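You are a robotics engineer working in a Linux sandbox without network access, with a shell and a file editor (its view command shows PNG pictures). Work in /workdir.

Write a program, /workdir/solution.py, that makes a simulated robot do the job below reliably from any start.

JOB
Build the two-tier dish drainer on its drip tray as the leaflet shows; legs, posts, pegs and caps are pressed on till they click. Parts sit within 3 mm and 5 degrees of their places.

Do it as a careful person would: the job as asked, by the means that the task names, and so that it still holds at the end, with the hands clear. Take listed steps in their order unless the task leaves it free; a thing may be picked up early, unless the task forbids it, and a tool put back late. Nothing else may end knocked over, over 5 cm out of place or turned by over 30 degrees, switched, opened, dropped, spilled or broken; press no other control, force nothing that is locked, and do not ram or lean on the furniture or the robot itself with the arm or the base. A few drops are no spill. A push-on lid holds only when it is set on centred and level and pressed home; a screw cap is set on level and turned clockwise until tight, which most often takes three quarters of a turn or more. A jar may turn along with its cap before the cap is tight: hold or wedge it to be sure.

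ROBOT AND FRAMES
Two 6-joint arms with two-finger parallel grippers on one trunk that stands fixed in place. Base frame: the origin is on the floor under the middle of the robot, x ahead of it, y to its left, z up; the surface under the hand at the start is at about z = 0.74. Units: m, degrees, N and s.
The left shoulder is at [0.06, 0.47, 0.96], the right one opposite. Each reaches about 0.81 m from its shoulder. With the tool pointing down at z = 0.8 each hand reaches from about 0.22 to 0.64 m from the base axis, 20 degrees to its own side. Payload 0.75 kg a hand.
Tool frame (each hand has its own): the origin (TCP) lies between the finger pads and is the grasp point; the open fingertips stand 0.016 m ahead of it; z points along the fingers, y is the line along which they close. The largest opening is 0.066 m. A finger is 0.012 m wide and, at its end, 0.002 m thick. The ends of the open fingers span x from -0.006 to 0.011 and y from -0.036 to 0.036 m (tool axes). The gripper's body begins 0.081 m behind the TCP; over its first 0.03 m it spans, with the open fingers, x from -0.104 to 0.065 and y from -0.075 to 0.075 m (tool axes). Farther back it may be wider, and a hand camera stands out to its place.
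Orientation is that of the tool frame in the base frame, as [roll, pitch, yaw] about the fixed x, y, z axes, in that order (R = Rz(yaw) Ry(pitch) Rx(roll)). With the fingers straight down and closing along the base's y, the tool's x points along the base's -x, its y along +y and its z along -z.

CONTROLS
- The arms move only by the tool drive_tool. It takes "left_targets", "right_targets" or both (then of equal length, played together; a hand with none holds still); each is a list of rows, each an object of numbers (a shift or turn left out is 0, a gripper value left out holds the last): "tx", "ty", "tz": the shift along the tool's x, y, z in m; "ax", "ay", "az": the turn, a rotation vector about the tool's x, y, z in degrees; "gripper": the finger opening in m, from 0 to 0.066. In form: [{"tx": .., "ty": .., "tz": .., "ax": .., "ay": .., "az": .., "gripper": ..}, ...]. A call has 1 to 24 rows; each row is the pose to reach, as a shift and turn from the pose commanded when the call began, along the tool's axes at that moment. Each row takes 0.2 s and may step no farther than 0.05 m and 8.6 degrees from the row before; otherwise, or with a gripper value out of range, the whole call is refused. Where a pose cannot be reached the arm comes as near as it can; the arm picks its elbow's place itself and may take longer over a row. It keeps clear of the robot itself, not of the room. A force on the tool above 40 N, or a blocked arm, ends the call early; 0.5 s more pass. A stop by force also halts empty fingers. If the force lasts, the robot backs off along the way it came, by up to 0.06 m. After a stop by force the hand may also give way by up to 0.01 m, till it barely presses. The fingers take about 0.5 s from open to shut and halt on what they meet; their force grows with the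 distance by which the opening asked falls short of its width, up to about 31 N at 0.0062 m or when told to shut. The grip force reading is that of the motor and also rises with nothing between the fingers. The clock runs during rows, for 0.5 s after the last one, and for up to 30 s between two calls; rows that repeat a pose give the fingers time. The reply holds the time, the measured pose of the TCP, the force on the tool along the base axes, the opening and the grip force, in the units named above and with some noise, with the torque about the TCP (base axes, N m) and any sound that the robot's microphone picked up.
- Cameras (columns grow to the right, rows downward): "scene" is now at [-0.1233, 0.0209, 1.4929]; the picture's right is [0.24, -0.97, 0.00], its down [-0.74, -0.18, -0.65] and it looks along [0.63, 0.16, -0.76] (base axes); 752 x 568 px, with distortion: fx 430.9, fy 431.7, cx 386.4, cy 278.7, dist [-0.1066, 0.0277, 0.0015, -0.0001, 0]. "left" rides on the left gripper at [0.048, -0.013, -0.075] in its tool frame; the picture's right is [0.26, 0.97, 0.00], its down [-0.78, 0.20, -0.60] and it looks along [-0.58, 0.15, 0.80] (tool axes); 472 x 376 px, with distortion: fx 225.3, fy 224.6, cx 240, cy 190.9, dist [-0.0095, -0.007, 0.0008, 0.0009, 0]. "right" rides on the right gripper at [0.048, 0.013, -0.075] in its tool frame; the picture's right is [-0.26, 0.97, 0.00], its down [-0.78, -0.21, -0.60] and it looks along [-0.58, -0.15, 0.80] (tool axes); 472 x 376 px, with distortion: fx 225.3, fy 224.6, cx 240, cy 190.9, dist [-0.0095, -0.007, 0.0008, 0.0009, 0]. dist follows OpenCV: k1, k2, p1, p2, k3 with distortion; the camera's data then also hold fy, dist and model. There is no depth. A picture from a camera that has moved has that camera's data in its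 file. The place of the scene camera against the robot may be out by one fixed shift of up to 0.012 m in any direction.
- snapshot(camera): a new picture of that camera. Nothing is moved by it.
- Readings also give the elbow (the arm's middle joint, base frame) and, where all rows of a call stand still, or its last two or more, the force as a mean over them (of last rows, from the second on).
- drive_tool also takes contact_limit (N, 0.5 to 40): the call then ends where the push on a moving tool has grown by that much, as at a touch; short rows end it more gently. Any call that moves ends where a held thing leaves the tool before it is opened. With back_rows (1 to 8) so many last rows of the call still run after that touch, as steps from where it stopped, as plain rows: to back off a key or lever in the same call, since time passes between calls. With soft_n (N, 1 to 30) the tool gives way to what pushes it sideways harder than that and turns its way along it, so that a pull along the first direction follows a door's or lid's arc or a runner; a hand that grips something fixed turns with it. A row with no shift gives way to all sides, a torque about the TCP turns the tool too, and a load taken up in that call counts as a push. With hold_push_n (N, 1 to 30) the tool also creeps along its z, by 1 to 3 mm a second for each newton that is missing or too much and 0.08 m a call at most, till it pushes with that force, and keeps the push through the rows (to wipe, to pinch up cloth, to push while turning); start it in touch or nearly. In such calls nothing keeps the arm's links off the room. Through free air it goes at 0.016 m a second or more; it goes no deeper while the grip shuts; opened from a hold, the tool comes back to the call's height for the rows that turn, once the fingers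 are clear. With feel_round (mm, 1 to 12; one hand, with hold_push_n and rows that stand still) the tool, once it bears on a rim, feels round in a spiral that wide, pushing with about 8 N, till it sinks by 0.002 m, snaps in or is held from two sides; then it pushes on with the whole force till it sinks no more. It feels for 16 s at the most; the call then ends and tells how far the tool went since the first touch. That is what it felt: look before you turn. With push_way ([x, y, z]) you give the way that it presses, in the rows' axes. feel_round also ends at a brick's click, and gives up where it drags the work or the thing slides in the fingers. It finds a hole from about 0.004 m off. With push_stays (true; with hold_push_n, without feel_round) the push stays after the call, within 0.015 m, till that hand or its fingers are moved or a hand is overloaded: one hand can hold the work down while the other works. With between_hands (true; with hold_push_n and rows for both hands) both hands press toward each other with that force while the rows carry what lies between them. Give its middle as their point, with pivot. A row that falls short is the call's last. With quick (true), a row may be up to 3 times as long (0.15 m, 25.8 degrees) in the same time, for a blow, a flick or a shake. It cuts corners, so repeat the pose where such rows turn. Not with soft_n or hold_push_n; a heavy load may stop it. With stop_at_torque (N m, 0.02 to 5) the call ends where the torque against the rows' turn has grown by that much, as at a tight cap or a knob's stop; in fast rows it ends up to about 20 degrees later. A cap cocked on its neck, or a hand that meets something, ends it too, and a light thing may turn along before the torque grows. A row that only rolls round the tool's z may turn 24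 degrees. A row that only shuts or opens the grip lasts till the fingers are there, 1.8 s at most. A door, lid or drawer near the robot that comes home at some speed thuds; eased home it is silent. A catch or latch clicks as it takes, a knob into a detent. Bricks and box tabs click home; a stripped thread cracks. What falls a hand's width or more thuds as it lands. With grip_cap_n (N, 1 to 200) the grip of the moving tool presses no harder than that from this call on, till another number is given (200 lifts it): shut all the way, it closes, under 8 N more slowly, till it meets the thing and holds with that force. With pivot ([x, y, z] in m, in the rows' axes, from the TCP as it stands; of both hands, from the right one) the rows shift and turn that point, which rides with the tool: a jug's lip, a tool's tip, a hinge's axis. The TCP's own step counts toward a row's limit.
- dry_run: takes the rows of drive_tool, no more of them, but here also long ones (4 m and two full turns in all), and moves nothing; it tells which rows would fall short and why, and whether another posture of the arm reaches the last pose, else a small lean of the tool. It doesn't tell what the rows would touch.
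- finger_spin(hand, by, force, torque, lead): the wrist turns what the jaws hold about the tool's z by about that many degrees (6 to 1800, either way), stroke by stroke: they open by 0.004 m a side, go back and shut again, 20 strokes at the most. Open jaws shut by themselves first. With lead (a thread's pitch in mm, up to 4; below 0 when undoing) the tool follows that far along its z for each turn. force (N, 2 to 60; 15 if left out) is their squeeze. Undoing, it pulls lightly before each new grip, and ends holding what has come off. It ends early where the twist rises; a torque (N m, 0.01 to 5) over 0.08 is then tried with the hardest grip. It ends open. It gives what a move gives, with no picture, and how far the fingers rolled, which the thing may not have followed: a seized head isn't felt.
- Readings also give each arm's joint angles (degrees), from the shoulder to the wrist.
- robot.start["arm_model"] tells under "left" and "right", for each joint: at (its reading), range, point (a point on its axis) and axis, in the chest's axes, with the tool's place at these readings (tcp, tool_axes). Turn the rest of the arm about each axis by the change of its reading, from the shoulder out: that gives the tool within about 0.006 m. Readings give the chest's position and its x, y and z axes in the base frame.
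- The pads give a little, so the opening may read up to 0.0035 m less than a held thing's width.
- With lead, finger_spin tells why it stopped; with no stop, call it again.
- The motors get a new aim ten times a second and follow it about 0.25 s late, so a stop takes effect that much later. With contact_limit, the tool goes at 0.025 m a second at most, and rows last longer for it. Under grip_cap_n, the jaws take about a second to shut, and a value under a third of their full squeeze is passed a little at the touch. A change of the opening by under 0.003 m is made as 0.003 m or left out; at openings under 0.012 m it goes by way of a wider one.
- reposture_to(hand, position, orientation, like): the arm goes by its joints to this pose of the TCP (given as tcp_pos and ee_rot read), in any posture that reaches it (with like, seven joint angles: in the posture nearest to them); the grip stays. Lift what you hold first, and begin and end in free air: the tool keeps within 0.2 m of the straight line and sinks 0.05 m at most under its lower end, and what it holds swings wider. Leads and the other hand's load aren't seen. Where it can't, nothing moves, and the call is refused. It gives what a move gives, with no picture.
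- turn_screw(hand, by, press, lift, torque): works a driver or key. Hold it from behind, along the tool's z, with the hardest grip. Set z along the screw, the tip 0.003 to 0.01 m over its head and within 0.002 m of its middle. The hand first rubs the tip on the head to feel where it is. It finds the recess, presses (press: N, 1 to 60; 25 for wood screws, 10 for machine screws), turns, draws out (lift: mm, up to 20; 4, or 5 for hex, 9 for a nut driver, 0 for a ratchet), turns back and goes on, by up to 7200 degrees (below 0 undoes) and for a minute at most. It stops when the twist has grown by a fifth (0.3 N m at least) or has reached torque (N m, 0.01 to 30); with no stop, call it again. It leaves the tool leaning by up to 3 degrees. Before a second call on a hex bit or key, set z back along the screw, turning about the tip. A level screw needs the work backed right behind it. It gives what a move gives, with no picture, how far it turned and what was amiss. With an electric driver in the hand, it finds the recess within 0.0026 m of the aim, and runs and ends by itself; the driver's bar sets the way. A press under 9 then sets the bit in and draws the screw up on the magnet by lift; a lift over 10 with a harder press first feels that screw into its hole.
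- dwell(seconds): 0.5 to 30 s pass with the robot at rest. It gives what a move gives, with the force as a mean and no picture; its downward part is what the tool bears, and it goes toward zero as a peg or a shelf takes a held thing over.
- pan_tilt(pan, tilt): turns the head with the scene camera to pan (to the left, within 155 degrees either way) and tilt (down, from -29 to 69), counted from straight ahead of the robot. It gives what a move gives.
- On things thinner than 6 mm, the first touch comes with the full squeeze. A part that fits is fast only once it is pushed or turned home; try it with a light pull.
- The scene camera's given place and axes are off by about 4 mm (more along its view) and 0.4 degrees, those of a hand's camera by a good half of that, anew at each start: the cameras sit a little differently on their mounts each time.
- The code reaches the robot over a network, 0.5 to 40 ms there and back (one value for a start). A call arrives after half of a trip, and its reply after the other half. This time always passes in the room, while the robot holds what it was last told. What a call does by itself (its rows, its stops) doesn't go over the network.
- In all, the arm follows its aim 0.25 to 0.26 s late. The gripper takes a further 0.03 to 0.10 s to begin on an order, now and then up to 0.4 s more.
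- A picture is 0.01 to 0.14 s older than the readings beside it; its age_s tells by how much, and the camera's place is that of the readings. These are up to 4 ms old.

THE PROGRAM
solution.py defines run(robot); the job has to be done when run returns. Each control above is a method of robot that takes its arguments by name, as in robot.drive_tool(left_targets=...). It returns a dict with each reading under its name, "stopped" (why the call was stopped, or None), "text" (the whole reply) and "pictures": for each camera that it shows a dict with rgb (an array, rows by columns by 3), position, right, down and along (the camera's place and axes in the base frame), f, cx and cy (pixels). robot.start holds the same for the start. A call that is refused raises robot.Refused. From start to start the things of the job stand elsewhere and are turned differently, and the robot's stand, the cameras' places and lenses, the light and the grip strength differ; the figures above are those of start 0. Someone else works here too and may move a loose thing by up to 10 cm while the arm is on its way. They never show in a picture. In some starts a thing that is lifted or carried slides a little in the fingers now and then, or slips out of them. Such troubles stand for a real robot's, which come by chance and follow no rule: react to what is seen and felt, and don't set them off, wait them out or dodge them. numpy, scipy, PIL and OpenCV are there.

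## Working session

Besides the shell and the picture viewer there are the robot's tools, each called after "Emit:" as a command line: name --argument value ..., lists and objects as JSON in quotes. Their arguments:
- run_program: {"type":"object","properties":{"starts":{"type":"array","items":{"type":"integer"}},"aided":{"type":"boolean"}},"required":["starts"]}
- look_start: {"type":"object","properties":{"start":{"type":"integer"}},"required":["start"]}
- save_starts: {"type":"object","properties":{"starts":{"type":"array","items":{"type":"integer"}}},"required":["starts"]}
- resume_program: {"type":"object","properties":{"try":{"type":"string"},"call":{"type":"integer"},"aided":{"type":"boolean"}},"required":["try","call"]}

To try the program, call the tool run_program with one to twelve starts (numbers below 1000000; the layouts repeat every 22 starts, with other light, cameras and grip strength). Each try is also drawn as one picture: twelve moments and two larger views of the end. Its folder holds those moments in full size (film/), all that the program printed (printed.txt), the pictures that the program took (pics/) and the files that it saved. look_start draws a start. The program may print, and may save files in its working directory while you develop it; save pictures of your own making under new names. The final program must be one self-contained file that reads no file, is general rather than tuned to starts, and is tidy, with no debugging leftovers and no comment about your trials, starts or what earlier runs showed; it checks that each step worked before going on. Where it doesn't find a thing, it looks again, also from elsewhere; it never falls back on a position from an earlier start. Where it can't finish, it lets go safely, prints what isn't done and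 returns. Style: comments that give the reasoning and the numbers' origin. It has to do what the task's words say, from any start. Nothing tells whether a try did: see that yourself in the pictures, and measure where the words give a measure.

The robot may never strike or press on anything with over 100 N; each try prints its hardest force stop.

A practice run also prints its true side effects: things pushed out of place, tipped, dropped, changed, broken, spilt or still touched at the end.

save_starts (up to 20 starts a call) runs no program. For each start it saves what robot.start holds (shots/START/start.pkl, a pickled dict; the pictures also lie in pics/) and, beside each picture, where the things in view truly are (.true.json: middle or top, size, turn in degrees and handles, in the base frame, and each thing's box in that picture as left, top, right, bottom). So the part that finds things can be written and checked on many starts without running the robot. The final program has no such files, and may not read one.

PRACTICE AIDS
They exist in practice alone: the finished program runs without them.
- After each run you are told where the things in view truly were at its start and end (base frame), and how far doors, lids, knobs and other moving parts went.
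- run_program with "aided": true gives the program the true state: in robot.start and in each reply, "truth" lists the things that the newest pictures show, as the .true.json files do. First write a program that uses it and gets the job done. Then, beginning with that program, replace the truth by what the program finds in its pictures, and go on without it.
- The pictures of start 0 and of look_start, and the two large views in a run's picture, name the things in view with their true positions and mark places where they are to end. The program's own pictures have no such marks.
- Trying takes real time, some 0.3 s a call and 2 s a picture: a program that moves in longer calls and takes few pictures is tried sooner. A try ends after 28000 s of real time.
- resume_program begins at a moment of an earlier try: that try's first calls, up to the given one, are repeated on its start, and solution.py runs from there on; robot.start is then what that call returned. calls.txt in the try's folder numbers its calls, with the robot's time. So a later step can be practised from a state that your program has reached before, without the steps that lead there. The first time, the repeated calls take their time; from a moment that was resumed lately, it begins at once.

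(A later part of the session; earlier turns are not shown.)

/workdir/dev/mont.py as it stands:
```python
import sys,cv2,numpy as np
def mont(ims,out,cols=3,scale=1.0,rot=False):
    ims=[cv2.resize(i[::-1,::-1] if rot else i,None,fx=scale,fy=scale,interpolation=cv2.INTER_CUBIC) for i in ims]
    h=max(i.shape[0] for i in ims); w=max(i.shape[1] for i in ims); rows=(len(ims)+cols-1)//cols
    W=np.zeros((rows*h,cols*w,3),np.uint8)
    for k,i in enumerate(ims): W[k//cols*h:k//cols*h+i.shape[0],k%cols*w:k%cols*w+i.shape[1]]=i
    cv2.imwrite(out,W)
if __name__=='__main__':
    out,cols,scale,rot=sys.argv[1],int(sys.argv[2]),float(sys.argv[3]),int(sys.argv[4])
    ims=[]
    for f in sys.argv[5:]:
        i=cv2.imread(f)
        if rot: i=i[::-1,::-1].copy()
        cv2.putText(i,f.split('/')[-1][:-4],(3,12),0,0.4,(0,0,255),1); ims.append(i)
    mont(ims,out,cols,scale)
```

```bash
cd /workdir/dev; cat > lg.sh <<'E'
#!/bin/bash
# lg.sh run t0 t1 [pattern] [max]
awk -v a=$2 -v b=$3 '$2>=a && $2<=b' /workdir/runs/$1/log.txt | grep -v "   fit \|STATE" | grep -E "${4:-.}" | cut -c1-190 | head -${5:-40}
E
chmod +x lg.sh; ./lg.sh 025_start104 160 266; R=../runs/025_start105; python mont.py /tmp/a.png 3 0.6 0 $R/fit362.jpg $R/fit363.jpg $R/fit364.jpg $R/fit385.jpg ../runs/025_start104/fit040.jpg ../runs/025_start104/fit046.jpg
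```

```text
 69  168.8  loose [344.9 209.6 750.4] hd 83 lead 0.54 truth- [-3.9  1.4 -0.4] tilt 90
 73  174.8  closed 19.8 off [ 0.1 -1.3 -0.4  0.3 -0.1  0. ] q [-20.5  33.8 125.  -82.   43.4 -30.3]
 75  176.5  load open 19.8 F 25 truth- [-4.2  1.3  0.1] tilt 90
 78  187.1  load open 19.8 F 25 truth- [-2.   2.2 -0. ] tilt 1
 78  187.1  load open 19.8 F 25 truth- [-2.   2.2 -0. ] tilt 1
 80  188.8  load open 19.8 F 25 truth- [-1.2  2.2  0.6] tilt 2
 83  194.9    start q [-38.8  61.1  51.3  -5.6  23.7   7.2] at [ 0.5 -0.1 14.9] axis [ 0.2 -0.2] F [-1.8  3.4  1. ] open 19.8
 86  197.7    push 2 at [0.8 1.4 9.3] axis [ 0.2 -0. ] F [-3.7  2.9  7.9] open 19.8
 88  199.2    push 3.5 at [0.8 1.6 9.2] axis [0.1 0.1] F [-4.   2.6  9.7] open 19.8
 94  208.4    push 2 at [ 1.2  4.4 11.7] axis [ 0.2 -0.1] F [-1.   0.2  5.9] open 19.8
 96  209.9    push 3.5 at [ 1.4  5.  11.7] axis [ 0.1 -0.4] F [-2.   1.1 10.1] open 19.8
102  218.8    push 2 at [ 0.5 -0.2  9.6] axis [0.7 0.2] F [-5.   4.3  8.5] open 19.8
104  220.3    push 3.5 at [ 0.3 -0.1  9.6] axis [1.  0.8] F [-3.4  3.4 10.7] open 19.8
111  231.4    push 2 at [-1.6  2.2 12. ] axis [1.2 1. ] F [-0.4  1.1  6.3] open 19.8
113  232.9    push 3.5 at [-1.4  2.3 11.9] axis [1.2 1. ] F [-1.9  1.3  9.2] open 19.8
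119  241.9    push 2 at [ 3.   1.  11.8] axis [1.1 0.5] F [-0.5  0.4  6.3] open 19.8
121  243.3    push 3.5 at [ 3.2  1.3 11.9] axis [0.8 0.5] F [-0.9  0.9  9.5] open 19.8
127  252.3    push 2 at [-1.6 -0.1 10.8] axis [2.  1.9] F [-3.4  2.3  7.8] open 19.8
129  253.8    push 3.5 at [-1.4 -0.2 10.8] axis [2.1 2.1] F [-4.7  3.6 10.8] open 19.8
134  261.0    push 2 at [ 1.3  2.7 11.5] axis [2.  2.2] F [-1.9  0.6  6.6] open 19.8
136  262.5    push 3.5 at [ 1.4  2.9 11.5] axis [1.9 2. ] F [-3.2  2.3 10.1] open 19.8
137  265.4  NOT FED
```

View /tmp/a.png

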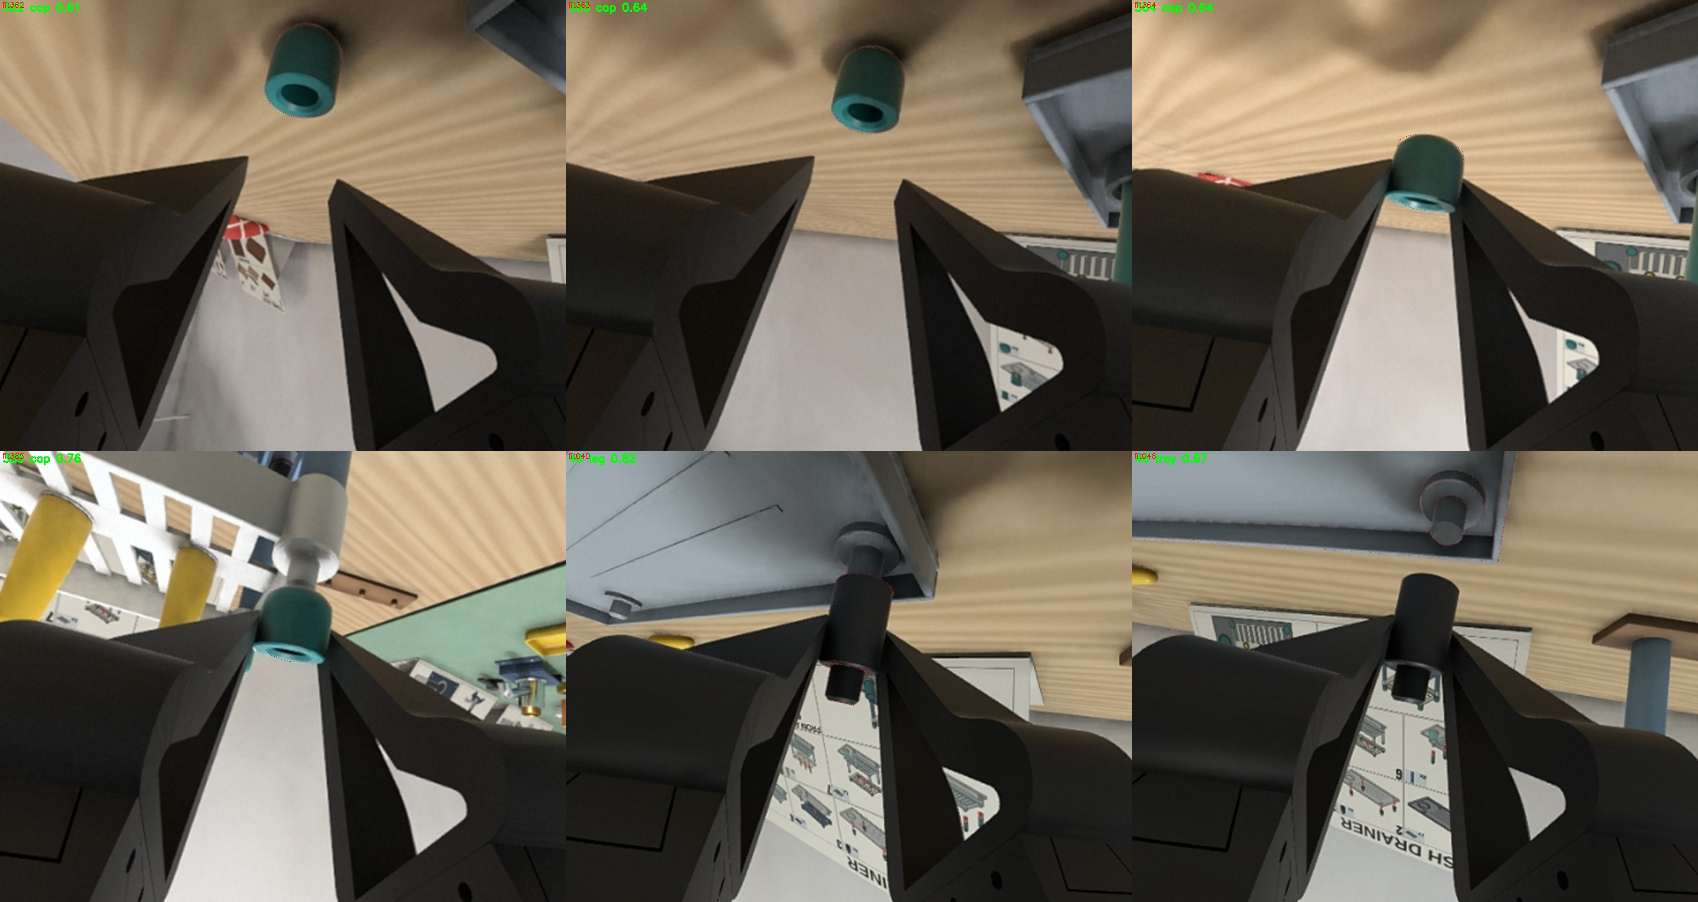

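```bash
cd /workdir; wc -l src/*; cat dev/conf.json; cat src/a_geometry.py src/b_shapes.py
```

```text
   112 src/a_geometry.py
   199 src/b_shapes.py
   202 src/c_vision.py
   290 src/d_arm.py
    65 src/e_calibration.py
   137 src/f_world.py
   106 src/g_grasps.py
   247 src/h_search.py
   122 src/i_plans.py
   234 src/j_eyes.py
   206 src/k_hands.py
   185 src/l_job.py
  2105 total
{"drop":{"leg":0.25,"post":0.2,"peg":0.25,"cap":0.2,"cup":0.4}}
import itertools
from collections import defaultdict

import cv2
import numpy as np
from scipy import ndimage
from scipy.linalg import block_diag
from scipy.optimize import linear_sum_assignment
from scipy.sparse.csgraph import dijkstra
from scipy.spatial import ConvexHull, cKDTree
from scipy.spatial.transform import Rotation

MM = 0.001
DEG = np.pi / 180
UP = np.array([0.0, 0.0, 1.0])
TABLE = 0.74


# ---------------------------------------------------------------- poses (4 x 4, single or stacked)

def length(v):
    return np.linalg.norm(v, axis=-1)


def unit(v):
    return np.asarray(v, float) / np.maximum(length(v), 1e-12)[..., None]


def turn(axis, degrees):
    """Rotation matrix about "x", "y" or "z"."""
    c, s = np.cos(np.multiply(degrees, DEG)), np.sin(np.multiply(degrees, DEG))
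    i, j, k = {"x": (0, 1, 2), "y": (1, 2, 0), "z": (2, 0, 1)}[axis]
    R = np.zeros(np.shape(c) + (3, 3))
    R[..., i, i], R[..., j, j], R[..., k, k], R[..., j, k], R[..., k, j] = 1, c, c, -s, s
    return R


def pose(p=(0, 0, 0), R=np.eye(3)):
    T = np.zeros(np.broadcast_shapes(np.shape(p)[:-1], np.shape(R)[:-2]) + (4, 4))
    T[..., :3, :3], T[..., :3, 3], T[..., 3, 3] = R, p, 1
    return T


def inv(T):
    R = np.swapaxes(T[..., :3, :3], -1, -2)
    return pose(-(R @ T[..., :3, 3:])[..., 0], R)


def apply(T, points):
    moved = np.asarray(points, float) @ np.swapaxes(T[..., :3, :3], -1, -2)
    return moved + (T[..., :3, 3] if np.ndim(points) == 1 else T[..., None, :3, 3])


def shifted(T, by):
    return pose(T[..., :3, 3] + by, T[..., :3, :3])


def from_six(v):
    """Pose from a shift and a rotation vector (radians)."""
    return pose(v[:3], cv2.Rodrigues(np.array(v[3:], float))[0])


def to_six(T):
    return np.concatenate([T[..., :3, 3], Rotation.from_matrix(T[..., :3, :3]).as_rotvec()], -1)


def cross_matrix(v):
    return np.cross(np.eye(3), v)


def carry(T):
    """Turns a small motion (six numbers) in the axes of T into the same motion in the outer axes."""
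    R = T[:3, :3]
    return np.block([[R, cross_matrix(T[:3, 3]) @ R], [np.zeros((3, 3)), R]])


def spread_of(shift, degrees, T=np.eye(4)):
    """Covariance of a small motion with these deviations about the origin and in the axes of T."""
    sizes = np.r_[np.broadcast_to(shift, 3), np.broadcast_to(degrees, 3) * DEG]
    return carry(T) @ np.diag(sizes ** 2) @ carry(T).T


def heading(v):
    return np.arctan2(v[..., 1], v[..., 0]) / DEG


def level(degrees):
    """Level unit vector with this heading."""
    return turn("z", degrees)[..., 0]


def wrap(degrees, period=360):
    return (degrees + period / 2) % period - period / 2


def angle(a, b):
    return np.arccos(np.clip((unit(a) * unit(b)).sum(-1), -1, 1)) / DEG


def swing(a, b):
    """The shortest rotation that takes direction a to direction b."""
    return from_six(np.r_[0, 0, 0, unit(np.cross(a, b)) * angle(a, b) * DEG])[:3, :3]


def between(A, B, shares):
    """Poses on the straight way from A to B."""
    step = to_six(inv(A) @ B)
    return np.array([A @ from_six(s * step) for s in shares])


def grid(*axes):
    return np.array(list(itertools.product(*axes)), float)
# ---------------------------------------------------------------- shapes

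class Shape:
    """A rigid thing, made of straight edges, bodies of revolution about z and boxes (given in mm).

    lines: (from, to, wall, dark). Where a level face meets an upright one, `wall` is the
        upright one's normal and `dark` is -1 if it lies below the edge, +1 if above: lit from
        above it is the darker one, which tells an edge from its parallel neighbours.
    rounds: (x, y, profile), the profile a list of (radius, z) that runs up the outside.
    boxes: (low corner, high corner); they hide what lies behind them, and are in the way.
    """

    def __init__(self, lines=(), rounds=(), boxes=()):
        self.lines = [(np.array(a) * MM, np.array(b) * MM, np.array(wall), dark) for a, b, wall, dark in lines]
        self.rounds = [(np.array([x, y, 0.0]) * MM, np.array(p, float) * MM) for x, y, p in rounds]
        self.boxes = np.array(boxes, float).reshape(-1, 2, 3) * MM
        # Each rising piece of a profile as (x, y, least radius, from z, to z, greatest radius).
        self.drums = np.array([(c[0], c[1], min(a[0], b[0]), a[1], b[1], max(a[0], b[0])) for c, p in self.rounds
                               for a, b in zip(p, p[1:]) if b[1] > a[1]]).reshape(-1, 6)
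        ring = level(np.arange(0, 360, 30))
        self.pieces = [grid(*box.T) for box in self.boxes] + [
            np.vstack([c + r * ring + z * UP for r, z in p[i:i + 2]])
            for c, p in self.rounds for i in range(len(p) - 1) if p[i + 1, 1] > p[i, 1]]
        self.corners = np.vstack(self.pieces)
        self.low, self.high = self.corners.min(0), self.corners.max(0)

    def distance(self, points):
        """How far these points are from the shape; negative inside."""
        x, y, z = points.T[:, None]
        (x0, y0, z0), (x1, y1, z1) = self.boxes.transpose(1, 2, 0)[..., None]
        cx, cy, _, foot, top, radius = self.drums.T[..., None]
        nearest = np.full(len(points), np.inf)
        for out in ([np.maximum(x0 - x, x - x1), np.maximum(y0 - y, y - y1), np.maximum(z0 - z, z - z1)],
                    [np.hypot(x - cx, y - cy) - radius, np.maximum(foot - z, z - top)]):
            gap = np.sqrt(sum(np.maximum(o, 0) ** 2 for o in out)) + np.minimum(np.max(out, 0), 0)
            nearest = np.minimum(nearest, gap.min(0, initial=np.inf))
        return nearest

    def edges(self, eye, focal, spacing, upright):
        """Rows (point, tangent, way to the dark side or 0), about `spacing` pixels apart."""
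        rows = [np.zeros((0, 9))]

        def straight(a, b, dark=0):
            way, middle = b - a, (a + b) / 2 - eye
            far, size = np.sqrt(middle @ middle), np.sqrt(way @ way)
            across = np.sqrt(max(size ** 2 - (way @ middle / far) ** 2, 0))
            n = int(min(across * focal / max(far, 0.05) / spacing + 0.5, 70))
            if n:
                rows.append(np.c_[a + (np.arange(n)[:, None] + 0.5) / n * way,
                                  np.tile(np.r_[way / size, 0, 0, dark], (n, 1))])

        for a, b, wall, dark in self.lines:
            straight(a, b, dark * (wall @ (eye - a) > 0 and eye[2] > a[2]))
        for centre, profile in self.rounds:
            e = eye - centre
            run = np.diff(profile, axis=0)
            normal = unit(run[:, ::-1] * (1, -1))
            reach = np.hypot(e[0], e[1])
            # A face is seen where normal_r * reach * cos(bearing) exceeds this.
            limit = normal[:, 0] * profile[:-1, 0] + normal[:, 1] * (profile[:-1, 1] - e[2])
            for i in range(len(run)):
                if abs(limit[i]) < normal[i, 0] * reach:
                    for side in (1, -1):
                        out = level(heading(e) + side * np.arccos(limit[i] / normal[i, 0] / reach) / DEG)
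                        straight(*(centre + r * out + z * UP for r, z in profile[i:i + 2]))
            for i in range(1, len(run)):
                r, z = profile[i]
                far = max(np.hypot(reach, e[2] - z), 0.03)
                n = int(np.clip(2 * np.pi * r * focal / far / spacing * 1.3, 8, 80))
                a = np.arange(n) * 2 * np.pi / n
                out, zero = np.c_[np.cos(a), np.sin(a), np.zeros(n)], np.zeros(n)
                below, above = (normal[k, 0] * (out @ e) > limit[k] for k in (i - 1, i))
                crease = below & above & (normal[i - 1] @ normal[i] < 0.6)
                dark = upright * crease * (run[i, 1] if normal[i, 1] < normal[i - 1, 1] else -run[i - 1, 1])
                ring = np.c_[centre + r * out + z * UP, -out[:, 1], out[:, 0], zero, zero, zero, np.sign(dark)]
                rows.append(ring[(below != above) | crease])
        return np.vstack(rows)

    def hides(self, eye, points, grow=-0.3 * MM):
        """Which of these points lie behind the shape (or inside it), seen from the eye."""
        ray = points - eye
        ray[np.abs(ray) < 1e-9] = 1e-9
        hidden = np.zeros(len(points), bool)
        if len(self.boxes):
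            a = (self.boxes[:, None, 0] - grow - eye) / ray
            b = (self.boxes[:, None, 1] + grow - eye) / ray
            enter, leave = np.minimum(a, b).max(2), np.maximum(a, b).min(2)
            hidden |= ((enter < leave) & (enter < 1) & (leave > 0)).any(0)
        if len(self.drums):
            off = eye[:2] - self.drums[:, :2]
            qa, qb = (ray[:, :2] ** 2).sum(1), off @ ray[:, :2].T
            root = qb ** 2 - qa * ((off ** 2).sum(1) - (self.drums[:, 2] + grow) ** 2)[:, None]
            half = np.sqrt(np.maximum(root, 0))
            a = (self.drums[:, 3:4] - grow - eye[2]) / ray[:, 2]
            b = (self.drums[:, 4:5] + grow - eye[2]) / ray[:, 2]
            enter = np.maximum((-qb - half) / qa, np.minimum(a, b))
            leave = np.minimum((half - qb) / qa, np.maximum(a, b))
            hidden |= ((enter < leave) & (enter < 1) & (leave > 0)).any(0)
        return hidden


def skin(pieces, spacing):
    """Points about `spacing` apart on the faces of convex pieces, with their corners first."""
    points = [piece[ConvexHull(piece).vertices] for piece in pieces]
    for piece in pieces:
        for triangle in piece[ConvexHull(piece).simplices]:
            n = int(length(triangle - np.roll(triangle, 1, 0)).max() / spacing * 1.5) + 1
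            points.append(np.array([(i, j, n - i - j) for i in range(n + 1) for j in range(n + 1 - i)]) / n @ triangle)
    points = np.vstack(points)
    tree, kept = cKDTree(points), np.ones(len(points), bool)
    for i in range(len(points)):
        if kept[i]:
            kept[[k for k in tree.query_ball_point(points[i], 0.75 * spacing) if k != i]] = False
    return points[kept]


def rectangle(x, y, z, outward=1, dark=0, gap=0):
    """The edges of a level rectangle, on walls that face outward (1) or inward (-1), less its corners."""
    corners = np.array([(x, y, z), (-x, y, z), (-x, -y, z), (x, -y, z)], float)
    return [(a + gap * unit(b - a), b - gap * unit(b - a), outward * np.cross(b - a, UP), dark)
            for a, b in zip(corners, np.roll(corners, -1, 0))]


def walls(x, y, thick, z0, z1):
    """Four walls round a rectangle whose outer half sizes are x and y."""
    return [((-x, y - thick, z0), (x, y, z1)), ((-x, -y, z0), (x, thick - y, z1)),
            ((x - thick, -y, z0), (x, y, z1)), ((-x, -y, z0), (thick - x, y, z1))]


def spigot(radius, z0, z1, chamfer=1.4):
    return [(radius, z0), (radius, z1 - chamfer), (radius - chamfer, z1), (0, z1)]


# ---------------------------------------------------------------- the kit
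# Sizes in mm, measured by fitting these outlines to close-up pictures of the parts. Every part
# has its origin in the middle of its underside and z up as it stands in the finished drainer.

CORNERS = grid((-110, 110), (-65, 65))
RACK_X, RING_X = -35.0, 124.8          # middle of the rack and of the cup's ring along the tray
TRAY_FLOOR, STUD_SEAT = 5.9, 10.0
LEG_RISE, TIER_RISE, POST_RISE = 30.0, 29.9, 95.1   # from a part's underside to the seat of the next
PEG_PITCH, PEG_SEAT = 65.8, 6.4
WALL_X, WALL_Y, WALL_TOP = 112.8, 67.8, 26.7        # a tier's walls, to their middle


def tray_shape():
    x, y, wall, top = 165.2, 86.0, 2.8, 16.6
    lines = (rectangle(x, y, top, 1, -1) + rectangle(x - wall, y - wall, top, -1, -1) + rectangle(x, y, 2.7)
             + rectangle(x - wall, y - wall, TRAY_FLOOR, -1, 1))
    stud = [(15, TRAY_FLOOR), (11.9, TRAY_FLOOR), (11.9, STUD_SEAT)] + spigot(5.8, STUD_SEAT, 22.2)
    ring = [(35, TRAY_FLOOR), (30.1, TRAY_FLOOR), (30.1, 18.4), (25.5, 18.4), (25.5, TRAY_FLOOR)]
    return Shape(lines, [(RACK_X + a, b, stud) for a, b in CORNERS] + [(RING_X, 0, ring)],
                 walls(x, y, wall, 0, top) + [((-x, -y, 0), (x, y, TRAY_FLOOR))])


def tier_shape(ribbed):
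    """A frame with a sleeve at each corner, nine slats and a centre strip; ribs or three studs on it."""
    half, floor, slat, strip = 1.6, 4.15, 4.75, 12.8
    x, y, slats = WALL_X + half, WALL_Y + half, np.arange(-88, 89, 22)
    lines = (rectangle(x, y, WALL_TOP, 1, -1, 17) + rectangle(x, y, 0.3, gap=17)
             + rectangle(x - 2 * half, y - 2 * half, WALL_TOP, -1, -1, 14))
    boxes = walls(x, y, 2 * half, 0, WALL_TOP) + [((-x, -strip, 0), (x, strip, floor))]
    rounds = [(a, b, [(0, 0), (13, 0), (13, TIER_RISE)] + spigot(5.7, TIER_RISE, 42.2, 0.9)) for a, b in CORNERS]
    for a, b in zip(np.r_[2 * half - x, slats + slat], np.r_[slats - slat, x - 2 * half]):
        lines += [((a, s * strip, floor), (b, s * strip, floor), (0, s, 0), -1) for s in (1, -1)]
    for at in slats:
        boxes.append(((at - slat, -y, 0), (at + slat, y, floor)))
        for s, t in grid((1, -1), (1, -1)):
            lines.append(((at + s * slat, t * strip, floor), (at + s * slat, t * 66, floor), (s, 0, 0), -1))
        if ribbed:
            boxes += [((at - 1.45, -wide, floor), (at + 1.45, wide, top)) for wide, top in ((28, 22), (34, 13))]
            for s in (1, -1):
                foot, top = np.array([at + s * 1.45, 39.6, floor]), np.array([at + s * 1.45, 27.8, 22])
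                other = np.array([1, -1, 1])
                lines += [(a, b, (s, 0, 0), dark) for a, b, dark in (
                    (top, top * other, -1), (foot, foot * other, 1), (foot, top, 0), (foot * other, top * other, 0))]
    if not ribbed:
        stud = [(12.8, floor), (11.8, floor), (11.8, PEG_SEAT)] + spigot(4.4, PEG_SEAT, 17.6, 0.9)
        rounds += [(k * PEG_PITCH, 0, stud) for k in (-1, 0, 1)]
    return Shape(lines, rounds, boxes)


def turned(profile):
    return Shape(rounds=[(0, 0, profile)])


def tube(rise):
    """A leg or post: a socket below, a spigot above."""
    return turned([(6.1, 3), (6.1, 0), (10.35, 0), (10.35, rise)] + spigot(5.8, rise, rise + 12.1))


SHAPES = {
    "tray": tray_shape(), "plate tier": tier_shape(True), "glass tier": tier_shape(False),
    "leg": tube(LEG_RISE), "post": tube(POST_RISE),
    "cup": turned([(0, 0), (23.6, 0), (25.4, 42), (27.2, 85), (25.0, 85), (24.0, 65)]),
    "peg": turned([(4.7, 3), (4.7, 0), (11.25, 0), (11.25, 12), (9.35, 37), (7.45, 61.7), (6.7, 64.6), (4.8, 67),
                   (2.5, 68.1), (0, 68.5)]),
    "cap": turned([(0, 0), (12.05, 0), (12.05, 13), (11.3, 17), (7.8, 19.6), (4, 20.7), (0, 21)]),
}
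```

```bash
cd /workdir; cat src/f_world.py src/g_grasps.py
```

```text
# ---------------------------------------------------------------- what is in the way

FAR = 0.05   # distances beyond this are not worked out
EDGE = 0.24  # the table's front edge
# The robot's own platform and the arms' bases, with the 0.01 m more by which it keeps clear of itself.
ROBOT = Shape(boxes=[((-300, -620, 700), (178, 620, 841))],
              rounds=[(60, y, [(0, 833), (90, 833), (90, 990), (0, 990)]) for y in (470, -470)])
SKINS = {kind: skin([shape.corners], max(0.012, 0.1 * shape.high[0])) for kind, shape in SHAPES.items()}


class Thing:
    """A part of the kit. While it is held, `pose` is counted from the tool."""

    def __init__(self, kind, T, lead=0.0):
        self.kind, self.shape, self.pose = kind, SHAPES[kind], T
        self.lead = lead   # the evidence so far that it lies this way round, and not end for end

    @property
    def middle(self):
        return apply(self.pose, (self.shape.low + self.shape.high) / 2)


def needed(points):
    """The gap that points of the hand need: the tips are placed best, the body least well."""
    return np.interp(points[:, 2], (-0.1, 0.0), (8 * MM, 1.5 * MM))


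def hand_points(opening, coarse):
    fingers = np.vstack(both_fingers(FINGER_SKIN[::4] if coarse else FINGER_SKIN, opening))
    points = np.vstack([fingers, BODY_SKIN])
    return points, needed(points)


class World:
    """The table, the robot, these things and whatever else stands about (`clutter`)."""

    def __init__(self, things, clutter=None):
        self.things, self.clutter = list(things), clutter

    def without(self, thing):
        return World([t for t in self.things if t is not thing], self.clutter)

    def plus(self, things):
        return World(self.things + list(things), self.clutter)

    def distance(self, points, far=FAR):
        """How far these points are from everything but the table, up to `far`."""
        gap = np.minimum(np.full(len(points), far), far if self.clutter is None else self.clutter.distance(points))
        x, y, z = points.T.copy()
        for shape, T in [(ROBOT, np.eye(4))] + [(t.shape, t.pose) for t in self.things]:
            corners = apply(T, grid(*zip(shape.low, shape.high)))
            low, high = corners.min(0) - far, corners.max(0) + far
            near = np.flatnonzero((x > low[0]) & (x < high[0]) & (y > low[1]) & (y < high[1]) & (z > low[2]) & (z < high[2]))
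            if not len(near):
                continue
            local = apply(inv(T), points[near])
            # Only points nearer to the shape's box than to anything so far can matter.
            matter = np.maximum(shape.low - local, local - shape.high).max(1) < gap[near]
            near, local = near[matter], local[matter]
            for i in range(0, len(near), 4000):
                gap[near[i:i + 4000]] = np.minimum(gap[near[i:i + 4000]], shape.distance(local[i:i + 4000]))
        return gap

    def slack(self, arm, q, opening, load=None, coarse=False, table=True):
        """For each posture, how much more room hand, forearm and load have than they need, up to 0.024 m."""
        elbow, wrist, tool = chain(q)
        points, need = hand_points(opening, coarse)
        if load is not None:
            points = np.vstack([points, apply(load.pose, SKINS[load.kind])])
            need = np.r_[need, np.zeros(len(points) - len(need))]
        # The forearm counts as the line along its underside, with 0.025 m to either side.
        forearm = np.linspace(elbow, wrist, 12, axis=1)[:, 4:] + arm.origin - 0.02 * UP
        points = np.concatenate([apply(shifted(tool, arm.origin), points), forearm], 1)
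        need = np.r_[need, np.full(8, 0.025)]
        gap = np.hstack([self.distance(some.reshape(-1, 3), far).reshape(len(q), -1)
                         for some, far in ((points[:, :-8], 0.032), (points[:, -8:], FAR))]) - need
        return (np.minimum(gap, points[..., 2] - TABLE - need) if table else gap).min(1)


def cheapest(costs, check, rounds=300):
    """Cheapest way from node 0 to node 1; costs are guesses until `check(i, j)` gives the true ones."""
    costs, checked = costs.copy(), set()
    for _ in range(rounds):
        total, before = dijkstra(np.where(np.isfinite(costs), costs + 1e-9, 0), indices=0, return_predecessors=True)
        if not np.isfinite(total[1]):
            break
        way = [1]
        while way[0] != 0:
            way.insert(0, before[way[0]])
        for step in zip(way, way[1:]):
            if step not in checked:
                checked.add(step)
                guess, costs[step] = costs[step], check(*step)
                if costs[step] > guess + 1e-9:
                    break
        else:
            return way
    return None


def route(arm, world, start, goal, opening, spare, strays):
    """Waypoints in joint space to the goal, with room to spare; less near ends that have less.

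    The waypoints tried lie above the ends and between them, with so many random `strays` round those.
    """
    ends = np.array([start, goal])
    tools = arm.tool_at(ends)
    middle = ends.mean(0)
    nodes = [ends] + [arm.joints(shifted(tools, rise * UP)) for rise in (0.04, 0.09, 0.16)]
    for back in (8, 18, 32):   # raising the shoulder lifts the hand; bending the elbow draws it in
        nodes += [np.vstack([ends, middle]) + (0, -back, fold, 0, 0, 0) for fold in (0, 0.8 * back)]
    nodes = np.vstack(nodes + [[(q[0], -10, 100, 0, 70, q[5]) for q in (*ends, middle)]])
    random = np.random.default_rng(arm.looks)
    scatter = random.normal(size=(strays, 6)) * random.uniform(2, 14, (strays, 1)) * (1, 0.7, 1, 2, 1.3, 2.5)
    nodes = np.vstack([nodes, random.choice(np.vstack([nodes] + [ends] * 5), strays) + scatter])
    nodes = nodes[(np.arange(len(nodes)) < 2) | (arm.room(nodes) > 0)]
    slack = world.slack(arm, nodes, opening, arm.load, coarse=True)
    levers = np.array([0.6, 0.6, 0.5, 0.33, 0.33, 0.33]) * DEG

    def wanted(q):
        away = np.abs((q[:, None] - ends) * levers).max(2)
        return np.minimum(spare, (slack[:2] - 2 * MM + 0.2 * away).min(1))

    def check(i, j):
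        q = np.linspace(nodes[i], nodes[j], int(apart[i, j] / 0.015) + 3)[1:-1]
        if not (world.slack(arm, q, opening, arm.load, coarse=True) >= wanted(q)).all():
            return np.inf
        # A load is kept over the table, away from its edge.
        overhang = np.clip((EDGE + 0.08 - arm.tool_at(q)[:, 0, 3]) / 0.02, 0, 10).mean()
        return apart[i, j] * (1 + overhang * (arm.load is not None))

    nodes = np.vstack([ends, nodes[2:][slack[2:] >= wanted(nodes[2:])]])
    apart = length((nodes[:, None] - nodes) * levers) + 0.03
    # Among many waypoints only neighbours are joined.
    near = apart <= np.sort(apart, 1)[:, min(len(nodes) - 1, 15 if strays else 99), None]
    way = cheapest(np.where(near | near.T, apart, np.inf), check)
    return None if way is None else nodes[way[1:]]
# ---------------------------------------------------------------- grasps

PAD = np.array([4.7, 0, 10]) * MM   # the middle of a fingertip's pad, in the tool's frame
CLEAR = 8 * MM                      # the fingers open this much wider than what they take
HOVER = 0.035                       # grasps and seats are approached from this far above


class Grasps:
    """The ways to hold one kind of part, from rows (point, yaw, lean, how far out on the pads, width, cost).

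    poses[k, v]: the tool in the part's frame. The variants v of a grasp k are the same thing
    to the part, by its symmetry, so one may be used to pick it and another to put it down.
    """

    def __init__(self, kind, rows, spins):
        points, yaws, leans, outs, widths, costs = (np.array(column, float) for column in zip(*rows))
        # A positive lean lowers the side of the hand that the camera is on.
        poses = pose(points * MM, turn("z", yaws) @ turn("y", -leans) @ DOWN) @ pose(-PAD - outs[:, None] * MM * UP)
        hands = (hand_points(width * MM + CLEAR, False) for width in widths)
        clear = np.array([(SHAPES[kind].distance(apply(T, hand)) > need - 1 * MM).all()
                          for T, (hand, need) in zip(poses, hands)])
        self.spins = pose(R=turn("z", spins))
        self.poses = self.spins @ poses[clear, None]
        self.widths, self.costs, self.firm = widths[clear] * MM, costs[clear], outs[clear] == 0
        self.leans, self.points = leans[clear], points[clear]


def round_grasps(kind, heights, width):
    """Across the axis at these heights (mm), from any side and at any lean.

    Held by the very tips, a part can be had from a little farther off and nearer the table.
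    """
    leans = [0, 12, 24, 32, 38, 42, 45, 48, 52, 58, 66, 78, 90]
    leans += [180 - lean for lean in leans[5:-1]]

    def cost(height, lean, out):
        end_on = np.interp(abs(lean + 27), (8, 28), (1, 0))   # at this lean the camera sees the part from its end
        return 0.3 * heights.index(height) + (min(abs(lean), 90) / 60) ** 2 + 0.4 * out + end_on * height / 100

    return Grasps(kind, [((0, 0, height), 0, lean, out, width, cost(height, lean, out))
                         for height in heights for lean in leans + [-lean for lean in leans[1:]]
                         for out in ((0,) if -60 < lean < 0 else (0, 3.5))], np.arange(0, 360, 10))


def tier_grasps(kind):
    """Pinching a wall, rib or stud, with any lean in its plane; the nearer the middle, the better.

    Beyond 40 degrees the camera gets so low that the tier's wall hides the drainer from it.
    """
    holds = [((WALL_X, 0, 18), 90, 3.2), ((0, WALL_Y, 18), 0, 3.2)]
    if kind == "plate tier":
        holds += [((x, 0, 15), 90, 2.9) for x in (0, 22, 44, 66, 88)]
    else:
        holds += [((0, 0, 15.5), yaw, 8.8) for yaw in range(0, 180, 20)] + [((PEG_PITCH, 0, 15.5), 90, 8.8)]
    return Grasps(kind, [(point, yaw + flip, lean, 0, width,
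                          length(np.array(point[:2])) / 30 + (lean / 50) ** 2 + max(lean - 40, 0) / 5)
                         for point, yaw, width in holds for flip in (0, 180)
                         for lean in (-36, -24, -12, 0, 12, 24, 32, 40, 46, 54)], np.array([0, 180]))


GRASPS = {kind: round_grasps(kind, heights, width) for kind, heights, width in (
    ("leg", [19], 20.7), ("post", [75, 50], 20.7), ("peg", [30], 20.2), ("cap", [10.5], 24.1), ("cup", [72, 45], 54.4))}
GRASPS.update({kind: tier_grasps(kind) for kind in ("plate tier", "glass tier")})


def over_table(tools, openings):
    """How much more room the hand has over the table than it needs."""
    up, room = tools[:, 2, :3], []
    for corners, apart in ((np.vstack(FINGER), openings / 2), (np.vstack(BODY), 0)):
        lowest = up[:, ::2] @ corners[:, ::2].T - np.abs(up[:, 1:2] * corners[:, 1]) - needed(corners)
        room.append(lowest.min(1) - np.abs(up[:, 1]) * apart)
    return np.minimum(*room) + tools[:, 2, 3] - TABLE


def rate(arm, world, tools, widths, pressing=False, give=0):
    """The cost of closing or opening the fingers at these tool poses; infinite where it cannot be done.

    Without a world, only the table and the arm's reach count. A plan is made without `give` and
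    carried out with it, since a close look shifts things by a millimetre or two.
    """
    openings = np.broadcast_to(np.minimum(widths + CLEAR, WIDE), len(tools))
    least = 12 * (over_table(tools, openings) + give * 3 * MM)   # the table's height is well known
    costs, chosen = np.full(len(tools), np.inf), np.nonzero(least > 0)[0]
    q = arm.joints(shifted(tools[chosen], np.array([0, 0.4, 1.1])[:, None, None] * HOVER * UP))
    room = arm.room(q, give).min(0)
    if pressing:   # the shoulder's aim must be able to go on beyond the seat
        room = np.minimum(room, JOINT_HIGH[1] - 3 + give - q[0, :, 1] + arm.errors[1])
    chosen, q, room = chosen[room > 0], q[:, room > 0], room[room > 0]
    least = np.minimum(least[chosen], 0.02)
    for opening, postures in itertools.product(np.unique(openings), q if world else ()):
        left = (least > 0) & (openings[chosen] == opening)
        if left.any():
            slack = world.slack(arm, postures[left], opening, table=False) + give * 2 * MM
            least[left] = np.minimum(least[left], slack)
    costs[chosen] = np.where(least > 0, 4 / (room + 1) + 6 * MM / (np.abs(least) + 1.5 * MM), np.inf)
    return costs


def options(arm, world, kind, T, pressing=False):
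    """Costs [grasp, variant] of holding a part of this kind that is at pose T."""
    grasps = GRASPS[kind]
    shape = grasps.poses.shape[:2]
    if length(T[:2, 3] - arm.origin[:2]) > 0.76 + SHAPES[kind].high.max():
        return np.full(shape, np.inf)
    costs = rate(arm, world, (T @ grasps.poses).reshape(-1, 4, 4), np.repeat(grasps.widths, shape[1]), pressing)
    return np.where(grasps.firm[:, None] | (not pressing), costs.reshape(shape), np.inf)
```

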